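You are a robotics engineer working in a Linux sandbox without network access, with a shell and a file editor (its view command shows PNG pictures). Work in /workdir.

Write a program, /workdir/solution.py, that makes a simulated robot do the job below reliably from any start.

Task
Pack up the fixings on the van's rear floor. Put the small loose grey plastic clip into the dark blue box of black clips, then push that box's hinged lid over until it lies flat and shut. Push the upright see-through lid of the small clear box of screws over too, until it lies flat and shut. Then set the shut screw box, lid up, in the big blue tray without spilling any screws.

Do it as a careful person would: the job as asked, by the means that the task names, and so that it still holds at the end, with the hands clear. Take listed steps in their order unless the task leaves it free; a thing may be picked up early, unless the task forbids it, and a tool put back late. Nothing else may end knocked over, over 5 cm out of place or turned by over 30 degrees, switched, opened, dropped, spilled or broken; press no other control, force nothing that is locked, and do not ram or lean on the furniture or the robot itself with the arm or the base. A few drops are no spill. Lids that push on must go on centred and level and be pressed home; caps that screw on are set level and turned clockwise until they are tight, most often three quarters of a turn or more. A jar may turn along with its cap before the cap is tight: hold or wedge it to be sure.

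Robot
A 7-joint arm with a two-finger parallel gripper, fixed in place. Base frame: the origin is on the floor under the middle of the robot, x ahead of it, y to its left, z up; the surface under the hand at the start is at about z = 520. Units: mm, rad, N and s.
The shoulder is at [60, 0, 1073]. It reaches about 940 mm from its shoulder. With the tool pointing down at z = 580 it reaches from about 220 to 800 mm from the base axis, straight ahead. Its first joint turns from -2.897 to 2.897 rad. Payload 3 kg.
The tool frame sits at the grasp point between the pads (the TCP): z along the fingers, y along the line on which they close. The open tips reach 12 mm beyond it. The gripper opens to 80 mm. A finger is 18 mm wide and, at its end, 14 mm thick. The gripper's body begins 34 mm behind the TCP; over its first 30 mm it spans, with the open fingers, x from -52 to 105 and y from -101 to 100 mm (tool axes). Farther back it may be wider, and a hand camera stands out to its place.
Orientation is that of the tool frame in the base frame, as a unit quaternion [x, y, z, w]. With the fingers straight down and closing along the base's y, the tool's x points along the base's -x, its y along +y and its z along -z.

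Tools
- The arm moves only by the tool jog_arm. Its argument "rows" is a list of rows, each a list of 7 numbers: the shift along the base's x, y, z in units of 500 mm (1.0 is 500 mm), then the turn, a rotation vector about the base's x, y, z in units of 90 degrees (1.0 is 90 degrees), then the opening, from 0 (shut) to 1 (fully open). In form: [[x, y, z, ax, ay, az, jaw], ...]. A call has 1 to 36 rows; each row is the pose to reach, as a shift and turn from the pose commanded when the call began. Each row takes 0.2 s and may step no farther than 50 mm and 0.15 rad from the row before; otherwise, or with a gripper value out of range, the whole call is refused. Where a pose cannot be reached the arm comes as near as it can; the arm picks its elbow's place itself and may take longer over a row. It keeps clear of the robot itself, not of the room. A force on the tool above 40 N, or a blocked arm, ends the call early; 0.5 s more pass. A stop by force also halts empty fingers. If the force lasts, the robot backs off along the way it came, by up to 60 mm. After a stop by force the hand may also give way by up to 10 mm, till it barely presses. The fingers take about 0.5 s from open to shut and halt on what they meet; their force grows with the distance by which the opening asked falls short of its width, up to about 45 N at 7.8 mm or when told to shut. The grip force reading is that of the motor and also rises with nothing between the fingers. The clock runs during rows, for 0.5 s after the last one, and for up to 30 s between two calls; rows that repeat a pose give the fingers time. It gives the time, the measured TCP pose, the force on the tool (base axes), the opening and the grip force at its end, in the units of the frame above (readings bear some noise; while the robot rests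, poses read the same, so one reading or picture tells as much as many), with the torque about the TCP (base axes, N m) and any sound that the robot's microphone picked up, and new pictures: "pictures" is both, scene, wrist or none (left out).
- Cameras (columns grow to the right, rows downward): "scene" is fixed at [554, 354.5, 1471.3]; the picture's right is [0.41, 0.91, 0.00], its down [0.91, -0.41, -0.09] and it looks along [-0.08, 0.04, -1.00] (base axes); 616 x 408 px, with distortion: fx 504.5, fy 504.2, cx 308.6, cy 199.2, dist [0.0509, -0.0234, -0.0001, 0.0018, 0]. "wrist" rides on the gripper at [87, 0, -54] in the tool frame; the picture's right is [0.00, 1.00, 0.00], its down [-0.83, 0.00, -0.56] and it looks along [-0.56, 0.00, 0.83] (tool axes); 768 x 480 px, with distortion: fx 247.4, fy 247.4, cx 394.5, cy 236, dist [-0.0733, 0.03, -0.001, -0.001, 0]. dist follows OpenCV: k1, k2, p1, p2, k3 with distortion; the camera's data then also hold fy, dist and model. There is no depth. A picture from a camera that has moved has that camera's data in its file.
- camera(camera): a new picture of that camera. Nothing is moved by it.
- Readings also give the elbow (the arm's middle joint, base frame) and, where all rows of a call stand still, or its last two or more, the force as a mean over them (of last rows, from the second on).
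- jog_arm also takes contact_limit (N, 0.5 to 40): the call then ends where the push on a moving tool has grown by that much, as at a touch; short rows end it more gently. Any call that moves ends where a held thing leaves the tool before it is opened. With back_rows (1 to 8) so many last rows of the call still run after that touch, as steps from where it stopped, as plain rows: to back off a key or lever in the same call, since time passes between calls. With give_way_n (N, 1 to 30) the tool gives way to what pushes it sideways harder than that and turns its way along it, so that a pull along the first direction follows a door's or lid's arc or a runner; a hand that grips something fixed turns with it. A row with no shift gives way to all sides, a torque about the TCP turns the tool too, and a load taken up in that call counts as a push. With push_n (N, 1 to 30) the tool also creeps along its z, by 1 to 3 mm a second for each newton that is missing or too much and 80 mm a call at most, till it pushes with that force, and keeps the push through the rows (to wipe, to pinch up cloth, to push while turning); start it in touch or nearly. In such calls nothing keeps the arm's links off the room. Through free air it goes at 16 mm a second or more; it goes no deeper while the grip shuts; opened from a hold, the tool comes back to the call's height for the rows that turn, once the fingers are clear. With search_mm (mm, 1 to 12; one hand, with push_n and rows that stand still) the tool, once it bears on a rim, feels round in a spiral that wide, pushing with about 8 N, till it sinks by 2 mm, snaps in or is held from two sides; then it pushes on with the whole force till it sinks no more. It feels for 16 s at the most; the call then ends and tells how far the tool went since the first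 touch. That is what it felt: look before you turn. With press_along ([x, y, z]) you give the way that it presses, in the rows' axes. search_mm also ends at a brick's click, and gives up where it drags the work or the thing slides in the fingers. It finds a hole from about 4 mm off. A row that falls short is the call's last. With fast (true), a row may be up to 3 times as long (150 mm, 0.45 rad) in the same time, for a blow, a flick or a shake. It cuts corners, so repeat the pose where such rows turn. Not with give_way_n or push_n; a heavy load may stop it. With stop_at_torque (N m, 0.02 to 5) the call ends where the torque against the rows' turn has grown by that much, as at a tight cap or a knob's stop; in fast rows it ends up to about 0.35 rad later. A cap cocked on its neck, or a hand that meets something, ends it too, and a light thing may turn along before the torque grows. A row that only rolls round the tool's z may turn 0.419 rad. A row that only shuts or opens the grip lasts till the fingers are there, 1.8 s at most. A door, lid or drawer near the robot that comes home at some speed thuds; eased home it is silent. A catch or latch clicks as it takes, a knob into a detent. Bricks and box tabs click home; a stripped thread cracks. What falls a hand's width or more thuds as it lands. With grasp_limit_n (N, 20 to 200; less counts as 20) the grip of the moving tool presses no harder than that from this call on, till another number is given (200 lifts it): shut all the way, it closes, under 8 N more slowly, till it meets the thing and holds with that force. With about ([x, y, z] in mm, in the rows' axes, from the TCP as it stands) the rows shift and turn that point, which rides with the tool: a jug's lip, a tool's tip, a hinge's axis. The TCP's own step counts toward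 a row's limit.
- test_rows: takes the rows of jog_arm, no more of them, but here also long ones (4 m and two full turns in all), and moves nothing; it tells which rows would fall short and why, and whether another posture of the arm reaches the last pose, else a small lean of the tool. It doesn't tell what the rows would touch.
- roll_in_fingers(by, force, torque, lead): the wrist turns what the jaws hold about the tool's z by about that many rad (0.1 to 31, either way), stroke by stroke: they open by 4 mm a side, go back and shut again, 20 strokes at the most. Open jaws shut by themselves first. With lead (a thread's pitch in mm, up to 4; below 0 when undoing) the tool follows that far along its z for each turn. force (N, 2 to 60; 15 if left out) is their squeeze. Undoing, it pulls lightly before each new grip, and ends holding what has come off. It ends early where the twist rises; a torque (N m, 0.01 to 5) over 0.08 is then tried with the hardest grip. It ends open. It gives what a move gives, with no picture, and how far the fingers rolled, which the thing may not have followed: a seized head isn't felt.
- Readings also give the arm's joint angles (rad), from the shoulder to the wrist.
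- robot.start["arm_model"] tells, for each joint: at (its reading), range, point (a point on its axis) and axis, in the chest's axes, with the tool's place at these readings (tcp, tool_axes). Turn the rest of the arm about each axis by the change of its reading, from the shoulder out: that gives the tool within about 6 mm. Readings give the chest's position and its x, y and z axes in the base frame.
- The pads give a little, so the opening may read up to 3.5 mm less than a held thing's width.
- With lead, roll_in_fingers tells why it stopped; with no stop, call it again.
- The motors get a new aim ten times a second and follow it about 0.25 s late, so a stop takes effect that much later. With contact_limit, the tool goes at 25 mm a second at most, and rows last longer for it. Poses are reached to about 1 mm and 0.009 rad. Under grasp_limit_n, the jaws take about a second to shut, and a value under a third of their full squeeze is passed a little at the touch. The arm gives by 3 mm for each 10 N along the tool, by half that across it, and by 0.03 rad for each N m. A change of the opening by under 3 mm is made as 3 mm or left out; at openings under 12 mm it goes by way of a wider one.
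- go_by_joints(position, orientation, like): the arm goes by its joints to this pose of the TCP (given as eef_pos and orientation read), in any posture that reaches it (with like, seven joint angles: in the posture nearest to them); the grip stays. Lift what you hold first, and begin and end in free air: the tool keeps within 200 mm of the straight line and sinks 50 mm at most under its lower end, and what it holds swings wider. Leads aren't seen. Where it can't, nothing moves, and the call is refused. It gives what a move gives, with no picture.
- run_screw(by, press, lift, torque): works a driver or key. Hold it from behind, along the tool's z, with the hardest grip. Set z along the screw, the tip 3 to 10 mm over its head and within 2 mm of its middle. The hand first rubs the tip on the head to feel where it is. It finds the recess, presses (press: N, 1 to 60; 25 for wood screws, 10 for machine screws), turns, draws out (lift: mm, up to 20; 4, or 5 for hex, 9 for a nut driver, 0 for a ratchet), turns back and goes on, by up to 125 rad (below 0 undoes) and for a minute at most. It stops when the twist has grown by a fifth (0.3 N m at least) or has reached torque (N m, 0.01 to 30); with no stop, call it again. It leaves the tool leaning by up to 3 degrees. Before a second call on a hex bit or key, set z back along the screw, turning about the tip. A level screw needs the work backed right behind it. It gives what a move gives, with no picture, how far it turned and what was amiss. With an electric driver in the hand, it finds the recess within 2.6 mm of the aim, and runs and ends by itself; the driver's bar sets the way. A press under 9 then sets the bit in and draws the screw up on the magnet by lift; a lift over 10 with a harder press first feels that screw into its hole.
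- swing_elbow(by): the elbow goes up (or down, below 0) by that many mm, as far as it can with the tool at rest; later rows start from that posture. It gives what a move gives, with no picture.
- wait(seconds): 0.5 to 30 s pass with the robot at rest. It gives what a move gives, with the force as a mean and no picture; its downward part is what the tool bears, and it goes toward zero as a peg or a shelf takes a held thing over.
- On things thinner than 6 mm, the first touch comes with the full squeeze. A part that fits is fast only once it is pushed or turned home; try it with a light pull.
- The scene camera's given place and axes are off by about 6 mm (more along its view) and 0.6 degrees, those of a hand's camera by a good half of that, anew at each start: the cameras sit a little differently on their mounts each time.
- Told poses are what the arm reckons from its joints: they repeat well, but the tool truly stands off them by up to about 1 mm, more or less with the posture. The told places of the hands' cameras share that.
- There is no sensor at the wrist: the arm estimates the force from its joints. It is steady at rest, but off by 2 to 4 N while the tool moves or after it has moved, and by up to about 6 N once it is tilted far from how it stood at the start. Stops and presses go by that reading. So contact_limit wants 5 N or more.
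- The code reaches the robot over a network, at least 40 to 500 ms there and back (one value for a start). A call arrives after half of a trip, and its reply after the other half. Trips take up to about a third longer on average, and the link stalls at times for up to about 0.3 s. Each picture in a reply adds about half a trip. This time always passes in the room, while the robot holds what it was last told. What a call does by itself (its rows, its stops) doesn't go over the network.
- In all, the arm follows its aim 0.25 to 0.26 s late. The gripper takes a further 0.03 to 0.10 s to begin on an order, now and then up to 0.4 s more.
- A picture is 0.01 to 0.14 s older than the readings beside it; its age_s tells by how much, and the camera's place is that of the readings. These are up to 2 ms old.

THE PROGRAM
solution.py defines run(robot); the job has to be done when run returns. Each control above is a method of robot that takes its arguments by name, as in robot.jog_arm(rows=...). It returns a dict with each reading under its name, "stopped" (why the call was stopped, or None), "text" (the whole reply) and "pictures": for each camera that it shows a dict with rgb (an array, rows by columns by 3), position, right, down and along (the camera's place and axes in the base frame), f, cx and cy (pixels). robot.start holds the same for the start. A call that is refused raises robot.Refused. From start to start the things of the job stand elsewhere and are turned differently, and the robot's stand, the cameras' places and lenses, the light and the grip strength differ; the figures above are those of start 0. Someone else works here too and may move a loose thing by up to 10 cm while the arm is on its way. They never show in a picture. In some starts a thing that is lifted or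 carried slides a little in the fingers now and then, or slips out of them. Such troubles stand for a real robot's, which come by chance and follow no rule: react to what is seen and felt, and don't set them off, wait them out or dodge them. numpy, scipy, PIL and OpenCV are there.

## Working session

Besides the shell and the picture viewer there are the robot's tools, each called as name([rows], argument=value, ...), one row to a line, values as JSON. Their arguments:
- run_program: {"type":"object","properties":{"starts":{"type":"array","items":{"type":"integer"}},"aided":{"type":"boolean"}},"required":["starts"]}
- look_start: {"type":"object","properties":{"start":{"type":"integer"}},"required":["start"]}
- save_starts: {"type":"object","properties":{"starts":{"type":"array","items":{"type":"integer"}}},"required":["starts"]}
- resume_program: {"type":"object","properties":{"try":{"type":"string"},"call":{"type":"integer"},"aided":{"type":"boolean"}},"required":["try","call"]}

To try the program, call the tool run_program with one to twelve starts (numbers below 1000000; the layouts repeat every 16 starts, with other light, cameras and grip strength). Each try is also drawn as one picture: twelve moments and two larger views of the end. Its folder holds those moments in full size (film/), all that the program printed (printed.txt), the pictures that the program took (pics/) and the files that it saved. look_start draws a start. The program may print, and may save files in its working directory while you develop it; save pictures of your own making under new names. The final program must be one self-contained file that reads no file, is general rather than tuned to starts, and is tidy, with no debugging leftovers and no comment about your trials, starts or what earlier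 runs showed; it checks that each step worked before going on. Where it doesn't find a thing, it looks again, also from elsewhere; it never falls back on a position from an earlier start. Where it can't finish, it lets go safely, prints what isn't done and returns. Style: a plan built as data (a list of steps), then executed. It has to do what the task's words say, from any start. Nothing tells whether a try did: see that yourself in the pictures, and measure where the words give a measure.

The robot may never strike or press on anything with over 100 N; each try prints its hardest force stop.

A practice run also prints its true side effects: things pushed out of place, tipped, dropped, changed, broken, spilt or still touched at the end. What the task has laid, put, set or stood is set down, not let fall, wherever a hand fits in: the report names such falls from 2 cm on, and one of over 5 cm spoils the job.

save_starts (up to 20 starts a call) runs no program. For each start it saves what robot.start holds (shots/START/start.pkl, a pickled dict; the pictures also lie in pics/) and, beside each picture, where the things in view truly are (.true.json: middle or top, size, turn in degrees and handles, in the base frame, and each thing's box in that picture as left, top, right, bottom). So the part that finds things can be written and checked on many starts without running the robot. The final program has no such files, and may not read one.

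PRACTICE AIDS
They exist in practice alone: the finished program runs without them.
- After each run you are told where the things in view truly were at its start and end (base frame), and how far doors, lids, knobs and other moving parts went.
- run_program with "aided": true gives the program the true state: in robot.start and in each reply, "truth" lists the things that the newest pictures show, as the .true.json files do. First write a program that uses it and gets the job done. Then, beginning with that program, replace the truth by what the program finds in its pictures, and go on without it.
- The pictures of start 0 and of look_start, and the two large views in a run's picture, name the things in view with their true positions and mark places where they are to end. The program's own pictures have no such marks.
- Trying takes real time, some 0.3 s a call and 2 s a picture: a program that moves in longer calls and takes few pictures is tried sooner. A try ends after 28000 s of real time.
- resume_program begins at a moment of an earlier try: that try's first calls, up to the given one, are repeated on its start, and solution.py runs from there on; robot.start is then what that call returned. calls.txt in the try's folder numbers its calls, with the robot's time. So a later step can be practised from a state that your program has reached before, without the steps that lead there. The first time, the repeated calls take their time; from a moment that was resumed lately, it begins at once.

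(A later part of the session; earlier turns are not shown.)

View /tmp/a.png

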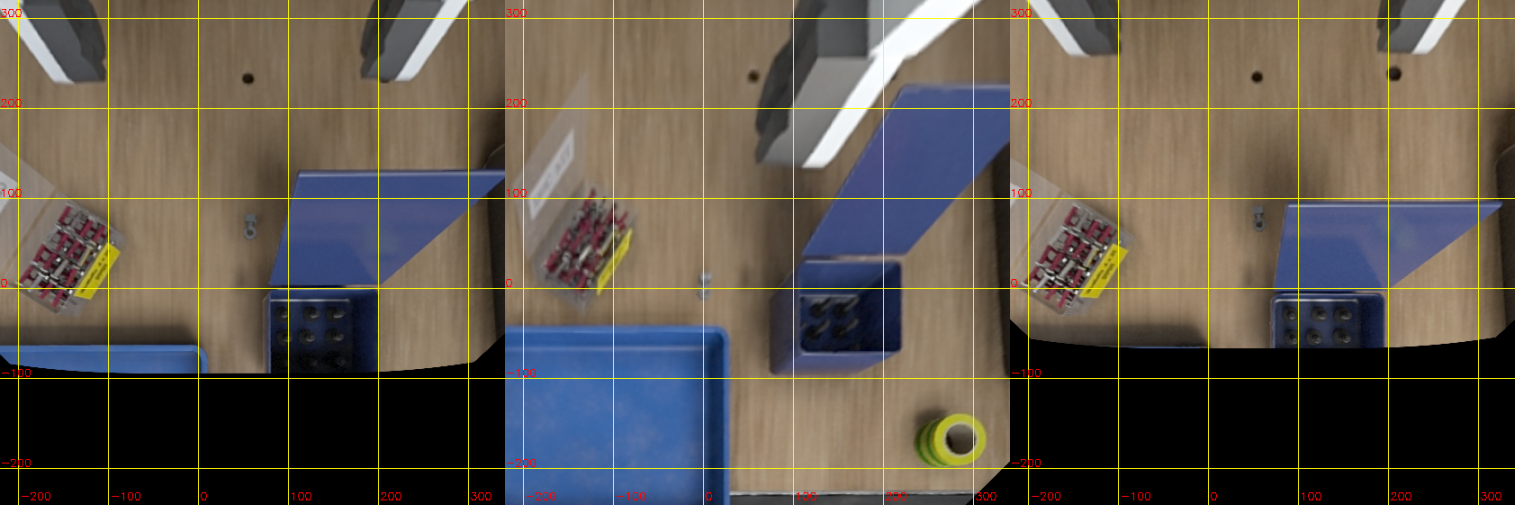

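```bash
cd /workdir/dev; ls -la; wc -l p*.py; cat build.sh; cat p0_head.py p1_things.py
```

```text
total 288
drwxr-xr-x  2 agent agent  4096 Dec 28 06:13 .
drwxr-xr-x 10 agent agent  4096 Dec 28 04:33 ..
-rwxr-xr-x  1 agent agent   225 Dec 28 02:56 build.sh
-rw-r--r--  1 agent agent  1640 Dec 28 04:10 clipdata.py
-rw-r--r--  1 agent agent  1132 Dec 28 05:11 clipsum.py
-rw-r--r--  1 agent agent   876 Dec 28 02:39 data.py
-rw-r--r--  1 agent agent  3117 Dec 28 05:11 dbg.py
-rw-r--r--  1 agent agent   808 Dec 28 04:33 e1.py
-rw-r--r--  1 agent agent  5495 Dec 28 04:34 e2.py
-rw-r--r--  1 agent agent  1644 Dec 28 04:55 e3.py
-rw-r--r--  1 agent agent  1710 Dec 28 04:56 e4.py
-rw-r--r--  1 agent agent  4101 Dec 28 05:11 e5.py
-rw-r--r--  1 agent agent   226 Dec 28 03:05 ed.py
-rw-r--r--  1 agent agent  1130 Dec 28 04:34 fake.py
-rw-r--r--  1 agent agent  3492 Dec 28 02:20 feas.py
-rw-r--r--  1 agent agent   973 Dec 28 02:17 geo.py
-rw-r--r--  1 agent agent  1551 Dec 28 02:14 head.py
-rw-r--r--  1 agent agent  2594 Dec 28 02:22 head2.py
-rw-r--r--  1 agent agent  1718 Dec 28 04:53 inboxdata.py
-rw-r--r--  1 agent agent   178 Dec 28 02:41 lib.py
-rw-r--r--  1 agent agent   559 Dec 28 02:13 mont.py
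-rw-r--r--  1 agent agent   922 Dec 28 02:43 mounts.pkl
-rw-r--r--  1 agent agent  2480 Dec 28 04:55 p0_head.py
-rw-r--r--  1 agent agent  4581 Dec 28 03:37 p1_things.py
-rw-r--r--  1 agent agent 16571 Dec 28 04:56 p2_vision.py
-rw-r--r--  1 agent agent  6975 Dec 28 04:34 p3_hand.py
-rw-r--r--  1 agent agent 10946 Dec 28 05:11 p4_sight.py
-rw-r--r--  1 agent agent  9233 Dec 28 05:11 p5_moves.py
-rw-r--r--  1 agent agent 12168 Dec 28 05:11 p6_job.py
-rw-r--r--  1 agent agent   801 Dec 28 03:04 rep.py
-rw-r--r--  1 agent agent   383 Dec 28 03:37 seg.py
-rw-r--r--  1 agent agent  1719 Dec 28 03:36 t_agree.py
-rw-r--r--  1 agent agent  1557 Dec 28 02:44 t_box.py
-rw-r--r--  1 agent agent   777 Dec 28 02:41 t_cal.py
-rw-r--r--  1 agent agent   831 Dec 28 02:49 t_col.py
-rw-r--r--  1 agent agent  1376 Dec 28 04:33 t_cov.py
-rw-r--r--  1 agent agent  1697 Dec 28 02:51 t_find.py
-rw-r--r--  1 agent agent   748 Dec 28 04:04 t_fp.py
-rw-r--r--  1 agent agent  1327 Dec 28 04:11 t_inbox.py
-rw-r--r--  1 agent agent  1080 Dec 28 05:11 t_map.py
-rw-r--r--  1 agent agent   712 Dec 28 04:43 t_mov.py
-rw-r--r--  1 agent agent   665 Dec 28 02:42 t_ov.py
-rw-r--r--  1 agent agent   665 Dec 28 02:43 t_ov2.py
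-rw-r--r--  1 agent agent   244 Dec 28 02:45 t_ov3.py
-rw-r--r--  1 agent agent  1476 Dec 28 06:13 t_reach.py
-rw-r--r--  1 agent agent   396 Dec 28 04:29 t_see.py
-rw-r--r--  1 agent agent   861 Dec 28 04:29 t_see2.py
-rw-r--r--  1 agent agent  1856 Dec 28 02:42 t_shape.py
-rw-r--r--  1 agent agent  1945 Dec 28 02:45 t_shape2.py
-rw-r--r--  1 agent agent  1850 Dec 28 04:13 t_speck.py
-rw-r--r--  1 agent agent   788 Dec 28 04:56 t_spk.py
-rw-r--r--  1 agent agent   760 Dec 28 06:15 t_tmp.py
-rw-r--r--  1 agent agent  1169 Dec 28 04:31 t_upd.py
-rw-r--r--  1 agent agent    63 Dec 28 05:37 x_box.py
-rw-r--r--  1 agent agent    15 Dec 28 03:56 x_clip.py
-rw-r--r--  1 agent agent   738 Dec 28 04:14 x_drop.py
-rw-r--r--  1 agent agent   857 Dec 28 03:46 x_hold.py
-rw-r--r--  1 agent agent   801 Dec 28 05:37 x_tmp.py
   74 p0_head.py
  109 p1_things.py
  307 p2_vision.py
  168 p3_hand.py
  210 p4_sight.py
  162 p5_moves.py
  288 p6_job.py
 1318 total
#!/bin/bash
cd /workdir/dev
if [ "$1" = final ]; then cat p[0-9]_*.py > ../solution.py; else cat p[0-9]_*.py dbg.py $2 > ../solution.py; fi
python -m pyflakes ../solution.py 2>/dev/null || python -m py_compile ../solution.py
"""Pack up the fixings on the van's floor.

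The things are found by fitting their known shapes to pictures of the wrist camera. Each
move near them is chosen among many candidates by the arm's reach and the hand's clearance.
Units are mm, degrees and N, in the base frame unless said otherwise.
"""
import copy
import heapq
from collections import namedtuple
from contextlib import suppress
from itertools import product

import cv2
import numpy as np
from scipy.ndimage import gaussian_filter, map_coordinates, maximum_filter, median_filter
from scipy.optimize import least_squares
from scipy.spatial.transform import Rotation

FLOOR = 520.0
UP = np.array([0.0, 0.0, 1.0])


class Setback(Exception):
    """A step did not go as planned."""


def heading(yaw):
    """The level unit vector that points this way."""
    return np.array([np.cos(np.radians(yaw)), np.sin(np.radians(yaw)), 0.0])


def bearing(way):
    return np.degrees(np.arctan2(way[1], way[0]))


def wrap(angle):
    return (angle + 180.0) % 360.0 - 180.0


def turned(yaw, lean=(0.0, 0.0)):
    """The turn by yaw about the vertical, followed by a swing of 'down' toward lean."""
    angle = np.radians(np.hypot(*lean))
    x, y = np.array([lean[1], -lean[0]]) / max(np.hypot(*lean), 1e-9)
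    cross = np.array([[0, 0, y], [0, 0, -x], [-y, x, 0]])
    swing = np.eye(3) + np.sin(angle) * cross + (1 - np.cos(angle)) * cross @ cross
    c, s = np.cos(np.radians(yaw)), np.sin(np.radians(yaw))
    return swing @ [[c, -s, 0], [s, c, 0], [0, 0, 1]]


def yaw_and_lean(axes):
    """The inverse of turned."""
    down = -axes[:, 2]
    size = np.hypot(*down[:2])
    lean = down[:2] / max(size, 1e-9) * np.degrees(np.arctan2(size, -down[2]))
    return bearing(turned(0, lean).T @ axes[:, 0]), lean


def corners(xs, ys, zs):
    return np.array(list(product(xs, ys, zs)), float)


def skin(low, high, spacing):
    """Points all over a block's faces."""
    points = corners(*(np.linspace(a, b, int(np.ceil(abs(b - a) / spacing)) + 1) for a, b in zip(low, high)))
    return points[(np.isclose(points, low) | np.isclose(points, high)).any(axis=1)]


def rounded(length, width, radius, z):
    """Points round a level rectangle with rounded corners."""
    return np.array([heading(a) * radius + [sx * (length / 2 - radius), sy * (width / 2 - radius), z]
                     for sx, sy, first in ((1, 1, 0), (-1, 1, 90), (-1, -1, 180), (1, -1, 270))
                     for a in range(first, first + 91, 30)])


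# ---------------------------------------------------------------- the things

# A convex piece with a visible outline. A label shows only to the sides named in faces.
Part = namedtuple('Part', 'points colour on_lid faces', defaults=(False, ()))
# A block that the hand must keep off.
Solid = namedtuple('Solid', 'centre axes half')
YAW, LID = 3, 6


class Thing:
    """A thing of known shape. A box's own x runs along its hinge, its y toward the hinge.

    state: x, y, z of the middle of its foot, yaw, lean (2) and the lid's angle.
    """

    def __init__(self, name, size, parts=(), hinge=None, lid_length=0.0, lid_angles=(0,)):
        self.name, self.size, self.parts = name, np.array(size, float), parts
        self.hinge, self.lid_length, self.lid_angles = hinge, lid_length, lid_angles
        self.state = None

    def frame(self, on_lid=False, state=None):
        """Axes and origin of the body, or of the lid, which lies along -y from its hinge."""
        state = self.state if state is None else state
        axes, origin = turned(state[YAW], state[4:6]), state[:3]
        if not on_lid:
            return axes, origin
        c, s = np.cos(np.radians(state[LID])), np.sin(np.radians(state[LID]))
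        return axes @ [[1, 0, 0], [0, c, s], [0, -s, c]], origin + axes @ self.hinge

    def to_base(self, points, on_lid=False, state=None):
        axes, origin = self.frame(on_lid, state)
        return np.asarray(points, float) @ axes.T + origin

    def holds(self, points, margin=0.0):
        """Whether all the points lie over the thing's foot, margin within its edge."""
        axes, origin = self.frame()
        return bool((np.abs((points - origin) @ axes[:, :2]) < self.size[:2] / 2 - margin).all())

    def body(self):
        return Solid(self.to_base(UP * self.size[2] / 2), self.frame()[0], self.size / 2)

    def lid(self):
        return Solid(self.to_base([0, -self.lid_length / 2, 0.7], on_lid=True), self.frame(on_lid=True)[0],
                     np.array([self.size[0] / 2, self.lid_length / 2, 1.5]))

    def walls(self, thickness):
        x, y, z = self.size / 2
        t = thickness / 2
        blocks = [((s * (x - t), 0, z), (t, y, z)) for s in (-1, 1)]
        blocks += [((0, s * (y - t), z), (x, t, z)) for s in (-1, 1)]
        return [Solid(self.to_base(centre), self.frame()[0], np.array(half)) for centre, half in blocks]

    def skin(self):
        """Points all over the body."""
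        return self.to_base(skin(self.size * [-0.5, -0.5, 0], self.size * [0.5, 0.5, 1], 8))

    def leans(self):
        return bool(self.state[4:6].any())

    def moved_from(self, state):
        """How far the body's corners stand from where they would in that state."""
        points = corners(*(np.outer(self.size, (-0.5, 0.5))))
        return np.linalg.norm(self.to_base(points) - self.to_base(points, state=state), axis=1).max()


def solid_corners(solid):
    return corners(*np.outer(solid.half, (-1, 1))) @ solid.axes.T + solid.centre


def distance(points, solids):
    """The least distance from the points to the solids."""
    least = np.inf
    for solid in solids:
        own = solid.axes.T @ points.T - (solid.centre @ solid.axes)[:, None]
        least = min(least, (np.maximum(np.abs(own) - solid.half[:, None], 0) ** 2).sum(axis=0).min())
    return np.sqrt(least)


def make_tray():
    shell = np.vstack([rounded(306, 206, 12, 30), rounded(306, 206, 12, 28), rounded(298, 198, 10, 0.5)])
    return Thing('tray', (306, 206, 30), [Part(shell, 'blue')])


def make_clip_box():
    shell = np.vstack([rounded(99.5, 91, 7, 45.5), rounded(98, 87, 7, 1)])
    lid = corners((-49.5, 49.5), (-94.7, 0), (0, 1.5))
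    return Thing('clip box', (100, 91, 46), [Part(shell, 'blue'), Part(lid, 'blue', on_lid=True)],
                 hinge=np.array([0, 45.7, 47.2]), lid_length=94.5, lid_angles=(110, 75, 40, 0))


def make_screw_box():
    front_label = Part(corners((-27.2, 35), (-33.5,), (4, 28.5)), 'yellow', faces=[(0, -1, 0)])
    lid_label = Part(corners((-35, 35), (-45, -24.8), (1.5,)), 'white', on_lid=True, faces=[UP, -UP])
    return Thing('screw box', (104, 66, 30), [front_label, lid_label],
                 hinge=np.array([0, 34.3, 31.0]), lid_length=68.0, lid_angles=(135, 90, 45, 0))


def make_clip():
    """Its own x runs from its ring to its block."""
    return Thing('clip', (26, 14, 6))


def clip_covers(x, y):
    ring = np.abs(np.hypot(x + 6, y) - 5.2) < 1.8
    neck = (np.abs(x - 3) < 3) & (np.abs(y) < 2)
    block = (np.abs(x - 9) < 4) & (np.abs(y) < 6)
    return ring | neck | block
```

```bash
cd /workdir/dev; cat p3_hand.py
```

```text
# ---------------------------------------------------------------- the hand and the arm

# Measures of the hand, in the tool frame.
CAMERA_PLACE = np.array([87.0, 0.0, -54.0])
CAMERA_AXES = np.array([[0, -0.826, -0.563], [1, 0, 0], [0, -0.563, 0.826]])
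TIP, PAD, FINGER = 12.3, 9.5, 14.0    # a finger's end, half its width, its thickness
BODY_BLOCKS = [((-21, -101, -70), (21, 101, -34)), ((-31, -103, -128), (31, 103, -70)),
               ((-53, -18, -90), (-29, 18, -45)), ((73, -15, -84), (106, 15, -47)),
               ((25, -10, -95), (80, 10, -68)), ((-45, -45, -200), (45, 45, -128))]
WIDE, SHUT = 80.0, 0.0
OPENING = 6
SAFE_Z = FLOOR + 175    # at this height of the TCP the hand clears the open lids
UPRIGHT_REACH = 720.0    # how far from the shoulder the upright hand gets to the floor
TURN_RANGE = (-100, 195)    # the wrist's range of yaw, counted from straight outward


def finger_blocks(opening):
    blocks = [((-PAD, 0, -12), (PAD, FINGER, TIP)), ((-10.5, 5, -34), (10.5, 26, -12))]
    return [(np.array(block) + [0, opening / 2, 0]) * [1, side, 1] for block in blocks for side in (-1, 1)]


BODY_SKIN = np.vstack([skin(*block, 8) for block in BODY_BLOCKS])
FINGER_SKIN = np.vstack([skin(*block, 5) for block in finger_blocks(0)[1::2]])


def pose(place, yaw, lean=(0.0, 0.0), opening=WIDE):
    """A pose of the hand. Its fingers point down, swung toward lean; its camera looks along yaw."""
    least = bearing(place) + sum(TURN_RANGE) / 2 - 180
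    return np.array([*place, least + (yaw - least) % 360, *lean[:2], opening], float)


def tool_axes(yaw, lean):
    return turned(yaw, lean[:2]) * [-1, 1, -1]


def from_tool(points, q):
    return np.asarray(points) @ tool_axes(q[YAW], q[4:6]).T + q[:3]


def to_tool(points, q):
    return (points - q[:3]) @ tool_axes(q[YAW], q[4:6])


def at_height(q, z):
    return np.array([*q[:2], z, *q[3:]])


def raised(q, by):
    return at_height(q, q[2] + by)


def opened(q, opening):
    return np.array([*q[:OPENING], opening])


def along(path, step, turn):
    """Poses along the path, after its first, no more than step and turn apart."""
    poses = []
    for a, b in zip(path, path[1:]):
        count = np.ceil(max(1, np.linalg.norm((b - a)[:3]) / step, np.linalg.norm((b - a)[3:6]) / turn))
        poses += list(np.linspace(a, b, int(count) + 1)[1:])
    return poses


def clearance(path, solids, load=np.zeros((0, 3))):
    """How near the hand, with the points of its load, comes to the solids along the path."""
    gap = np.inf
    for q in sorted([path[0], *along(path, 14, 8)], key=lambda q: q[2]):
        finger = FINGER_SKIN + [0, q[OPENING] / 2, 0]
        body = from_tool(BODY_SKIN, q)
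        points = np.vstack([from_tool(np.vstack([finger, finger * [1, -1, 1], load]), q), body[body[:, 2] < SAFE_Z]])
        gap = min(gap, body[:, 2].min() - FLOOR - 15, distance(points, solids))
        if gap < 1:
            break
    return gap


class Arm:
    """The robot's arm, moved by poses in the base frame."""

    def __init__(self, robot):
        self.robot = robot
        self.shoulder = np.array(robot.start['chest position']) + [60, 0, 0]
        self.opening, self.gripping, self.clicks = WIDE, False, 0
        self.note(robot.start)

    def note(self, reading):
        self.reading = reading
        self.width, self.force = reading['grip_width'], np.array(reading['ft_force'])
        self.clicks += 'click' in str(reading.get('heard'))
        self.gripping &= 'left the tool' not in str(reading.get('stopped'))
        axes = Rotation.from_quat(reading['orientation']).as_matrix()
        self.pose = pose(reading['eef_pos'], *yaw_and_lean(axes * [-1, 1, -1]), self.opening)

    def reach_margin(self, q):
        """By how much the arm's links could stretch beyond this pose."""
        if not TURN_RANGE[0] <= q[YAW] - bearing(q[:3] - self.shoulder) <= TURN_RANGE[1]:
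            return -np.inf
        fingers = tool_axes(q[YAW], q[4:6])[:, 2]
        flange = q[:3] - 207 * fingers - self.shoulder
        aside = (flange @ fingers) * fingers - flange
        wrist = flange + 88 * aside / np.linalg.norm(aside)
        out, down = np.hypot(*wrist[:2]), -wrist[2]
        dip = min(0.4125, np.arctan2(down, out))
        return 392.8 - np.hypot(out - 326.6 * np.cos(dip), down - 326.6 * np.sin(dip))

    def rows(self, origin, poses):
        back = tool_axes(origin[YAW], origin[4:6]).T
        turns = Rotation.from_matrix([tool_axes(q[YAW], q[4:6]) @ back for q in poses]).as_rotvec(degrees=True)
        return [np.r_[(q - origin)[:3] / 500, turn / 90, np.clip(q[OPENING] / WIDE, 0, 1)].tolist()
                for q, turn in zip(poses, turns)]

    def can_follow(self, path):
        poses = along([self.pose, *path], 300, 45)
        return 'every row is in reach' in self.robot.test_rows(rows=self.rows(self.pose, poses))['text']

    def move(self, *path, step=40.0, **options):
        """Move through the poses of the path; returns whether it got to the end with no stop."""
        poses = [self.pose, *along([self.pose, *path], step, 7.5)]
        for first in range(0, len(poses) - 1, 22):
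            origin, *part = poses[first:first + 23]
            self.opening = part[-1][OPENING]
            self.note(self.robot.jog_arm(rows=self.rows(origin, part), **options))
            if self.reading['stopped']:
                return False
        return True

    def go(self, *path, **options):
        if not self.move(*path, **options):
            raise Setback(f"the arm was stopped ({self.reading['stopped']})")

    def creep(self, *path):
        """Move slowly, and not on against anything firm."""
        self.go(*path, step=4.0, contact_limit=12)

    def route(self, goal):
        """The way to goal over the top of everything."""
        level = max(SAFE_Z, min(self.pose[2], goal[2]))
        return [at_height(q, max(level, q[2])) for q in (self.pose, goal)] + [goal]

    def travel(self, goal):
        if np.linalg.norm((goal - self.pose)[:6]) > 2 or goal[OPENING] != self.opening:
            self.go(*self.route(goal))
        if not self.gripping and abs(self.width - self.opening) > 4:
            self.move(self.pose)

    def grip(self, force):
        self.gripping = True
        self.move(*[opened(self.pose, SHUT)] * 4, grasp_limit_n=force)

    def release(self, opening):
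        self.gripping = False
        self.move(*[opened(self.pose, opening)] * 4)

    def feel_down(self, expected):
        """Sink to a touch, which is expected at this height; returns how far above that it came."""
        for _ in range(5):
            before = self.pose[2]
            if self.move(at_height(self.pose, expected - 6), step=1.0, contact_limit=5):
                break
            if self.pose[2] < expected + 1.5 or before - self.pose[2] < 1.0:
                break
        return self.pose[2] - expected

    def is_holding(self, least=0.8, most=WIDE):
        return self.gripping and least < self.width < most
```

```bash
cd /workdir/dev; cat p5_moves.py
```

```text
# ---------------------------------------------------------------- ways to do each move

# A way to do a move: what speaks against it, the pose from which it is looked over, and its poses.
Option = namedtuple('Option', 'cost hover path')


def tips_of(yaw, lean, ys):
    """The corners of a finger's end, from the TCP, in the base's axes."""
    return corners((-PAD, PAD), ys, (TIP,)) @ tool_axes(yaw, lean).T


def lowest_of(tips):
    """The point with which these corners bear on a level thing."""
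    middle = np.average(tips, axis=0, weights=np.exp(tips[:, 2].min() - tips[:, 2]))
    return np.r_[middle[:2], tips[:, 2].min()]


def clip_grasps(scene, missed_yaws):
    """Grips along the clip or across its ring, with the fingertips on the floor, unlike those that missed.

    The clip may lie nearer to one finger, which then draws it in, or nearer to one edge of the pads.
    """
    clip = scene.clip
    offsets = [(0, 0, 22)] + [(0, aside, 14) for aside in (0, 8, -8, 16, -16, 24, -24, 30, -30)]
    offsets += [(ahead, 0, 14) for ahead in (4, -4, 8, -8)]
    for turn, tilt in product(range(0, 360, 6), range(-32, 33, 4)):
        yaw, askew = clip.state[YAW] + turn, abs(turn % 180 - 90)
        lean, across = tilt * heading(yaw), askew > 50
        edge = np.linspace((-PAD, 0, TIP), (PAD, 0, TIP), 9) @ tool_axes(yaw, lean).T
        lowest = edge[:, 2].min()
        bite = np.average(edge, axis=0, weights=np.maximum(4 + lowest - edge[:, 2], 0))
        middle = pose(clip.to_base([-4 * across, 0, 0]) - [*bite[:2], lowest], yaw, lean)
        extent = heading(askew) @ clip.size
        cost = (1 + 0.004 * (90 - askew) ** 2 if across else 0.004 * askew ** 2) + 0.06 * abs(tilt)
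        cost += 0.004 * abs(middle[YAW] - scene.arm.pose[YAW])
        cost += 3 * sum(abs(wrap(2 * (yaw - missed))) < 50 for missed in missed_yaws)
        for ahead, aside, spare in offsets:
            if extent + 4 + 2 * abs(aside) <= WIDE and abs(tilt * ahead) <= 16:
                grip = opened(middle, min(WIDE, extent + spare + 2 * abs(aside)))
                grip[:3] += turned(yaw) @ [ahead, aside, 0]
                shutting = [opened(grip, share * grip[OPENING]) for share in (1, 0.67, 0.33, 0)]
                yield Option(cost + 0.5 * abs(ahead) + 0.3 * abs(aside) - 0.05 * spare, raised(grip, 40), shutting)


def clip_shifts(scene):
    """The best few shifts along the floor that bring the clip nearer to the robot and away from other things."""
    place, solids = scene.clip.to_base(3 * UP), scene.solids()

    def lack(shift):
        room = distance(place + shift + np.outer(range(0, 130, 10), UP), solids)
        beyond = np.hypot(*(place + shift - scene.arm.shoulder)[:2]) - UPRIGHT_REACH
        return max(0, 40 - room) + max(0, beyond) + 0.1 * np.linalg.norm(shift)

    least, best = min(8, distance(place[None], solids) - 1), []
    for length in (20, 35, 50):
        shifts = [length * heading(way) for way in range(0, 360, 20)]
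        free = [shift for shift in shifts if distance(np.linspace(place, place + shift, 12), solids) > least]
        best += [(lack(shift), shift) for shift in sorted(free, key=lack)[:3]]
    return best


def clip_drags(scene):
    """Ways for a fingertip's end to bear on the clip's ring or block and draw it to where it can be gripped."""
    arm, solids, shifts = scene.arm, scene.solids_round_clip(), clip_shifts(scene)
    fingers = [(SHUT, np.array([-11, 0, 11]), roll) for roll in (0, 10, -10, 20, -20)]
    fingers += [(WIDE, side * (WIDE / 2 + np.array([7, 13])), 0) for side in (1, -1)]
    for yaw, tilt, (opening, ys, roll) in product(range(0, 360, 15), range(-42, 43, 7), fingers):
        lean = tilt * heading(yaw) + roll * heading(yaw + 90)
        end = corners((-PAD, 0, PAD), ys, (TIP,)) @ tool_axes(yaw, lean).T
        for touching, x in product(end[end[:, 2] < end[:, 2].min() + 5], (-6, 9)):
            down = pose(scene.clip.to_base([x, 0, 6]) - touching, yaw, lean, opening)
            if arm.reach_margin(down) > 1.5 and clearance([down], solids) > 2.5:
                cost = 0.3 * np.linalg.norm(touching - lowest_of(end)) + 0.08 * (abs(tilt) + abs(roll))
                cost += 0.004 * abs(down[YAW] - arm.pose[YAW])
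                for lack, shift in shifts:
                    yield Option(cost + 0.3 * lack, raised(down, 40), [down, down + np.r_[shift, np.zeros(4)]])


def clip_releases(scene):
    """Poses between the clip box's walls, with the fingertips just over the black clips."""
    box = scene.clip_box
    outward = heading(bearing(box.state))
    for turn, tilt, x, y in product(range(0, 360, 30), (0, 8, 16, 24), (0, 12, -12), (-12, 0, 12)):
        yaw, lean = box.state[YAW] + turn, tilt * outward
        tips = tips_of(yaw, lean, (-20, 20))
        place = box.to_base([x, y, 29]) - [*tips.mean(axis=0)[:2], tips[:, 2].min()]
        low = pose(place, yaw, lean, scene.arm.width + 12)
        cost = 0.1 * (tilt + abs(x)) + 0.03 * abs(y + 12) + 0.02 * abs(wrap(turn - 90))
        yield Option(cost + 0.01 * abs(low[YAW] - scene.arm.pose[YAW]), raised(low, 30), [low])


def lid_sweeps(scene, box):
    """Ways for a fingertip to come down behind the lid and follow its arc till it is nearly shut."""
    outward = heading(bearing(box.state))
    angles = np.linspace(box.state[LID], 10, int(abs(box.state[LID] - 10) / 10) + 2)
    for flip, askew, tilt, x in product((0, 180), (0, 20, -20, 40, -40), range(0, 31, 6), (0, 15, -15, 30, -30)):
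        yaw, lean = box.state[YAW] + flip + askew, tilt * outward
        rear = 1 if flip == 0 else -1
        for opening, ys in ((WIDE, rear * (WIDE / 2 + np.array([0, FINGER]))), (SHUT, (-FINGER, FINGER))):
            tips, path = tips_of(yaw, lean, ys), []
            for angle, gap in [(angles[0], 18)] + [(angle, 1.5) for angle in angles]:
                axes, hinge = box.frame(on_lid=True, state=np.r_[box.state[:LID], angle])
                own = tips @ axes
                touching = np.average(own, axis=0, weights=np.exp((own[:, 2].min() - own[:, 2]) / 3))
                spot = np.array([x, 16 - box.lid_length, gap]) - [*touching[:2], own[:, 2].min()]
                path.append(pose(hinge + axes @ spot, yaw, lean, opening))
            cost = 0.08 * (abs(askew) + tilt) + 0.06 * abs(x) + 2 * (opening == SHUT)
            yield Option(cost + 0.004 * abs(path[0][YAW] - scene.arm.pose[YAW]), raised(path[0], 35), path)


def lid_presses(scene, box):
    """Poses of the shut fingers on the shut lid, near its free edge."""
    outward = heading(bearing(box.state))
    for turn, tilt, x in product(range(0, 360, 30), range(0, 31, 6), (0, 10, -10, 20, -20, 30, -30)):
        yaw, lean = box.state[YAW] + turn, tilt * outward
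        spot = box.to_base(box.hinge + [x, 11 - box.lid_length, 2.0])
        down = pose(spot - lowest_of(tips_of(yaw, lean, (-FINGER, FINGER))), yaw, lean, SHUT)
        cost = 0.08 * tilt + 0.1 * abs(x) + 0.02 * abs(down[YAW] - scene.arm.pose[YAW])
        yield Option(cost, raised(down, 40), [down])


def box_grasps(scene):
    """Grips across the screw box's width, as near to its middle and as low as can be."""
    box = scene.screw_box
    axes, ground = box.frame()[0], scene.ground(box.state[:3])
    for flip, tilt, x, z in product((0, 180), range(-55, 56, 5), range(-42, 43, 6), (18, 21, 24, 27)):
        yaw, lean = yaw_and_lean(axes @ turned(flip, (tilt, 0)))
        grip = pose(box.to_base([x, 0, z]), yaw, lean)
        if np.hypot(*lean) < 40 and grip[2] + tips_of(yaw, lean, (-54, 54))[:, 2].min() > ground + 2:
            near, hover = (grip + np.r_[height * axes[:, 2], np.zeros(4)] for height in (32, 45))
            cost = 0.05 * abs(tilt) + 0.15 * abs(x) + 0.25 * z + 0.004 * abs(grip[YAW] - scene.arm.pose[YAW])
            yield Option(cost, hover, [near, grip])


def box_set_downs(scene):
    """Poses in which the screw box, held as it is now, stands level on the tray's floor."""
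    box, tray, here = scene.screw_box, scene.tray, scene.arm.pose
    axes, origin = box.frame()
    grip_place, grip_axes = (here[:3] - origin) @ axes, axes.T @ turned(here[YAW], here[4:6])
    for turn, x, y in product((0, 20, -20, 45, -45), (0, 30, -30), (0, 15, -15)):
        level = turned(box.state[YAW] + turn)
        down = pose(tray.to_base([x, y, 3]) + level @ grip_place, *yaw_and_lean(level @ grip_axes), WIDE)
        yield Option(0.04 * abs(turn) + 0.03 * (abs(x) + abs(y)), raised(down, tray.size[2] + 9), [down])


def choose(arm, options, gap_of, first_leg):
    """The option that is in reach and best for its cost and its clearance, which gap_of measures."""
    queue = [(option.cost, number, False, option) for number, option in enumerate(options)]
    heapq.heapify(queue)
    while queue:
        cost, number, weighed, option = heapq.heappop(queue)
        if weighed:
            if arm.can_follow(first_leg(option.hover) + option.path):
                return option
            continue
        margin = min(arm.reach_margin(q) for q in (*option.path, option.hover))
        gap = gap_of(option) if margin > 1.5 else 0
        if gap > 2.5:
            heapq.heappush(queue, (cost + 0.8 * max(0, 9 - gap) + 0.5 * max(0, 5 - margin), number, True, option))
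    return None
```

```bash
cd /workdir/dev; cat p6_job.py
```

```text
# ---------------------------------------------------------------- the job

CLIP_WIDTHS, BOX_WIDTHS = (0.8, 31.0), (60.0, 70.0)
HARDEST_PRESS = 37.0
FAINT_SIGN, PLAIN_SIGN = 0.55, 1.1

# A thing in the fingers: the widths that they may read, the pose that took it, its points in the tool frame.
Hold = namedtuple('Hold', 'thing widths grip load')


class Job:
    """The steps of the job, and the checks that they worked."""

    def __init__(self, robot):
        self.arm = Arm(robot)
        self.scene = Scene(self.arm)
        self.things = {thing.name: thing for thing in (self.scene.clip, *self.scene.boxes)}
        self.latched, self.hold = set(), None
        self.missed_yaws, self.clip_was_put = [], False

    def from_above(self, options, solids, **load):
        """Choose among options whose poses are reached from straight above their hover."""
        def gap_of(option):
            return clearance([at_height(option.hover, SAFE_Z), option.hover, *option.path], solids, **load)
        return choose(self.arm, options, gap_of, self.arm.route)

    def approach(self, thing, plan, travel=None):
        """Hover where plan() says, and plan anew until the thing is seen to stand as the plan took it."""
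        travel = travel or self.arm.travel
        for _ in range(6):
            option, planned = plan(), thing.state.copy()
            if option is None:
                raise Setback(f'the hand cannot get at the {thing.name}')
            travel(option.hover)
            if not self.scene.spot(thing):
                self.scene.locate(thing)
            if thing.moved_from(planned) < 6 and abs(thing.state[LID] - planned[LID]) < 8:
                shift = np.r_[(thing.state - planned)[:2], np.zeros(5)]
                if min(self.arm.reach_margin(q + shift) for q in option.path) < 0.5:
                    shift[:] = 0
                if np.linalg.norm(self.arm.pose[:3] - option.hover[:3]) > 10:
                    travel(option.hover)
                return [q + shift for q in option.path]
        raise Setback(f'the {thing.name} does not stay where it is')

    def take(self, thing, widths, force):
        arm = self.arm
        arm.grip(force)
        self.hold = Hold(thing, widths, arm.pose, to_tool(thing.skin(), arm.pose))
        self.check_hold()

    def check_hold(self):
        if not self.arm.is_holding(*self.hold.widths):
            raise Setback(f'the {self.hold.thing.name} is not between the fingers')

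    def loosen(self, opening):
        """Open the fingers; what they held is taken to lie below them."""
        hold, self.hold = self.hold, None
        hold.thing.state[:2] = from_tool(hold.load, self.arm.pose).mean(axis=0)[:2]
        self.arm.release(opening)

    def carry(self, goal):
        """Take what is held to goal by the lowest way that is clear, if need be turning nearer to the robot."""
        arm, solids, load = self.arm, self.scene.solids(self.hold.thing), self.hold.load
        inward = np.r_[-heading(bearing(arm.pose)), np.zeros(4)]
        for level, detour in product(max(goal[2], arm.pose[2]) + np.arange(0, 170, 5), (0, 30, 60)):
            turning = [np.r_[(arm.pose + detour * inward)[:3], goal[3:]]] if detour else []
            way = [opened(at_height(q, level), arm.width) for q in (arm.pose, *turning, goal)]
            least = np.clip(clearance(way[:1], solids, load) - 1, 5, 9)
            if clearance(way, solids, load) > least and arm.can_follow([*way, goal]):
                break
        arm.go(*[opened(q, SHUT) for q in (*way, goal)], step=15)
        self.check_hold()

    def find_things(self):
        scene = self.scene
        if scene.tray.state is None:
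            scene.find_tray()
        view = scene.look()
        for box in scene.boxes:
            if not scene.search(box, view):
                scene.locate(box)
        _, scene.inside_before = scene.look_into_box()

    def things_are_found(self):
        return all(thing.state is not None for thing in (self.scene.tray, *self.scene.boxes))

    def clip_grasp(self):
        return self.from_above(clip_grasps(self.scene, self.missed_yaws), self.scene.solids_round_clip())

    def drag_clip(self):
        arm, scene = self.arm, self.scene
        down, end = self.approach(scene.clip, lambda: self.from_above(clip_drags(scene), scene.solids_round_clip()))
        arm.creep(raised(down, 20), raised(down, 11))
        arm.feel_down(down[2])
        arm.creep(raised(arm.pose, -1.5), at_height(end, arm.pose[2] - 2))
        arm.go(raised(arm.pose, 30), step=15)

    def pick_clip(self):
        arm, scene = self.arm, self.scene
        for _ in range(3):
            if self.clip_grasp():
                break
            self.drag_clip()
            scene.locate(scene.clip)
        grip = self.approach(scene.clip, self.clip_grasp)[0]
        self.missed_yaws.append(grip[YAW])
        arm.creep(raised(grip, 20), raised(grip, 7))
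        if arm.feel_down(grip[2]) > 3:
            raise Setback('a finger came down on something')
        self.take(scene.clip, CLIP_WIDTHS, 20)
        arm.go(raised(arm.pose, 12), step=6)
        self.check_hold()
        self.missed_yaws.clear()

    def stow_clip(self):
        arm, scene, box = self.arm, self.scene, self.scene.clip_box
        if scene.clip.state is not None and self.clip_is_in_box():
            return
        scene.locate(scene.clip)
        self.pick_clip()
        low, = self.approach(box, lambda: self.from_above(clip_releases(scene), scene.solids(box) + box.walls(3)
                                                          + [box.lid()]), self.carry)
        arm.creep(opened(low, SHUT))
        self.check_hold()
        self.loosen(low[OPENING])
        self.clip_was_put = True
        arm.go(raised(arm.pose, 40), step=15)

    def clip_is_in_box(self):
        """It shows there plainly; or it was let go there or shows there faintly, and shows nowhere else."""
        scene = self.scene
        view, inside = scene.look_into_box()
        sign = scene.sign_of_clip(inside)
        if sign > PLAIN_SIGN:
            return True
        if self.clip_was_put and not scene.spot_clip(view, scene.clip_box.state[:3], 200):
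            return True
        self.clip_was_put = False
        return sign > FAINT_SIGN and not scene.seek_clip()

    def sweep_lid(self, box):
        arm, scene = self.arm, self.scene

        def gap_of(option):
            down = clearance([at_height(option.hover, SAFE_Z), option.path[0]], scene.solids())
            return down if down < 1 else min(down, clearance(option.path, scene.solids(box) + [box.body()]))

        path = self.approach(box, lambda: choose(arm, lid_sweeps(scene, box), gap_of, arm.route))
        arm.creep(*path)
        box.state[LID] = 5
        arm.go(raised(arm.pose, 40), step=20)

    def press_lid(self, box):
        arm, scene = self.arm, self.scene
        down, = self.approach(box, lambda: self.from_above(lid_presses(scene, box), scene.solids(box)))
        if box.state[LID] > 25:
            raise Setback(f'the lid of the {box.name} still stands open')
        clicks = arm.clicks
        arm.creep(raised(down, 22), raised(down, 9))
        unloaded = arm.force[2]
        arm.feel_down(down[2] + 3)
        while arm.clicks == clicks and arm.force[2] - unloaded < HARDEST_PRESS and arm.pose[2] > down[2] - 12:
            if not arm.move(raised(arm.pose, -1.5)):
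                break
        home = arm.clicks > clicks
        if not home:
            arm.move(raised(arm.pose, 35), step=10)
            arm.creep(raised(down, 8))
            home = abs(arm.feel_down(down[2])) < 1.8
        if home:
            self.latched.add(box.name)
            box.state[LID] = 0
        arm.go(raised(arm.pose, 45), step=15)

    def shut_lid(self, box):
        self.latched.discard(box.name)
        self.scene.locate(box)
        if box.state[LID] > 15:
            self.sweep_lid(box)
        self.press_lid(box)

    def looks_shut(self, box):
        return box.name in self.latched and box.state[LID] < LID_SHUT

    def lid_is_shut(self, box):
        self.scene.locate(box)
        return self.looks_shut(box)

    def pick_box(self, box):
        arm, scene = self.arm, self.scene

        def gap_of(option):
            grip = option.path[-1]
            gap = clearance([at_height(option.hover, SAFE_Z), option.hover, grip], scene.solids(box))
            return min(gap, distance(from_tool(BODY_SKIN, grip), [box.body(), box.lid()]))

        arm.creep(*self.approach(box, lambda: choose(arm, box_grasps(scene), gap_of, arm.route)))
        self.take(box, BOX_WIDTHS, 40)

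    def move_to_tray(self, box):
        arm, scene = self.arm, self.scene
        self.pick_box(box)
        option = self.from_above(box_set_downs(scene), scene.solids(box), load=self.hold.load)
        if option is None:
            raise Setback(f'there is no free way for the {box.name} to the tray')
        self.carry(option.hover)
        if arm.feel_down(option.path[0][2]) > 20:
            raise Setback(f'the {box.name} met something on its way down')
        self.check_hold()
        self.loosen(WIDE)
        arm.go(raised(arm.pose, 50), step=12)

    def set_in_tray(self, box):
        """A lid that has sprung is pressed home again as soon as its box stands level."""
        self.scene.locate(self.scene.tray)
        self.scene.locate(box)
        if not box.leans() and not self.looks_shut(box):
            self.shut_lid(box)
            if not self.lid_is_shut(box):
                raise Setback(f'the lid of the {box.name} is not shut')
        if not self.stands_in_tray(box):
            self.move_to_tray(box)
            if box.name not in self.latched:
                self.shut_lid(box)

    def stands_in_tray(self, box):
        return not box.leans() and self.scene.tray.holds(solid_corners(box.body()), margin=1)

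    def is_in_tray(self, box):
        return self.lid_is_shut(box) and self.stands_in_tray(box)

    def clear_hand(self):
        self.arm.go(opened(at_height(self.arm.pose, SAFE_Z + 60), WIDE))

    def hand_is_clear(self):
        return clearance([self.arm.pose], self.scene.solids()) > 50

    def let_go(self):
        """Put back whatever is still held, and draw the hand up. A box that fell may have sprung its lid."""
        arm, hold = self.arm, self.hold
        if hold:
            arm.move(arm.pose)
            with suppress(Setback):
                self.check_hold()
                if np.linalg.norm((arm.pose - hold.grip)[:2]) > 10:
                    self.carry(raised(hold.grip, 10))
            if arm.is_holding():
                arm.feel_down(hold.grip[2])
            self.loosen(min(WIDE, arm.width + 14))
            self.latched.discard(hold.thing.name)
        arm.move(at_height(arm.pose, max(arm.pose[2], SAFE_Z)), step=15)


Step = namedtuple('Step', 'text act check things tries')

PLAN = [
    Step('find the tray and the boxes', Job.find_things, Job.things_are_found, (), 2),
    Step('put the clip into the clip box', Job.stow_clip, Job.clip_is_in_box, (), 8),
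    Step("shut the clip box's lid", Job.shut_lid, Job.lid_is_shut, ('clip box',), 4),
    Step("shut the screw box's lid", Job.shut_lid, Job.lid_is_shut, ('screw box',), 4),
    Step('set the screw box in the tray', Job.set_in_tray, Job.is_in_tray, ('screw box',), 6),
    Step('take the hand away', Job.clear_hand, Job.hand_is_clear, (), 2),
]


def carry_out(job, step):
    """Try the step until its check passes; returns whether it did."""
    things = [job.things[name] for name in step.things]
    for _ in range(step.tries):
        try:
            step.act(job, *things)
            if step.check(job, *things):
                return True
            raise Setback('the check failed')
        except (Setback, job.arm.robot.Refused) as why:
            print(f'Setback at "{step.text}": {why}')
            job.let_go()
    return False


def run(robot):
    job = Job(robot)
    for number, step in enumerate(PLAN):
        if not carry_out(job, step):
            print('Not done: ' + '; '.join(left.text for left in PLAN[number:]))
            return
        print(f'Done: {step.text}')
```

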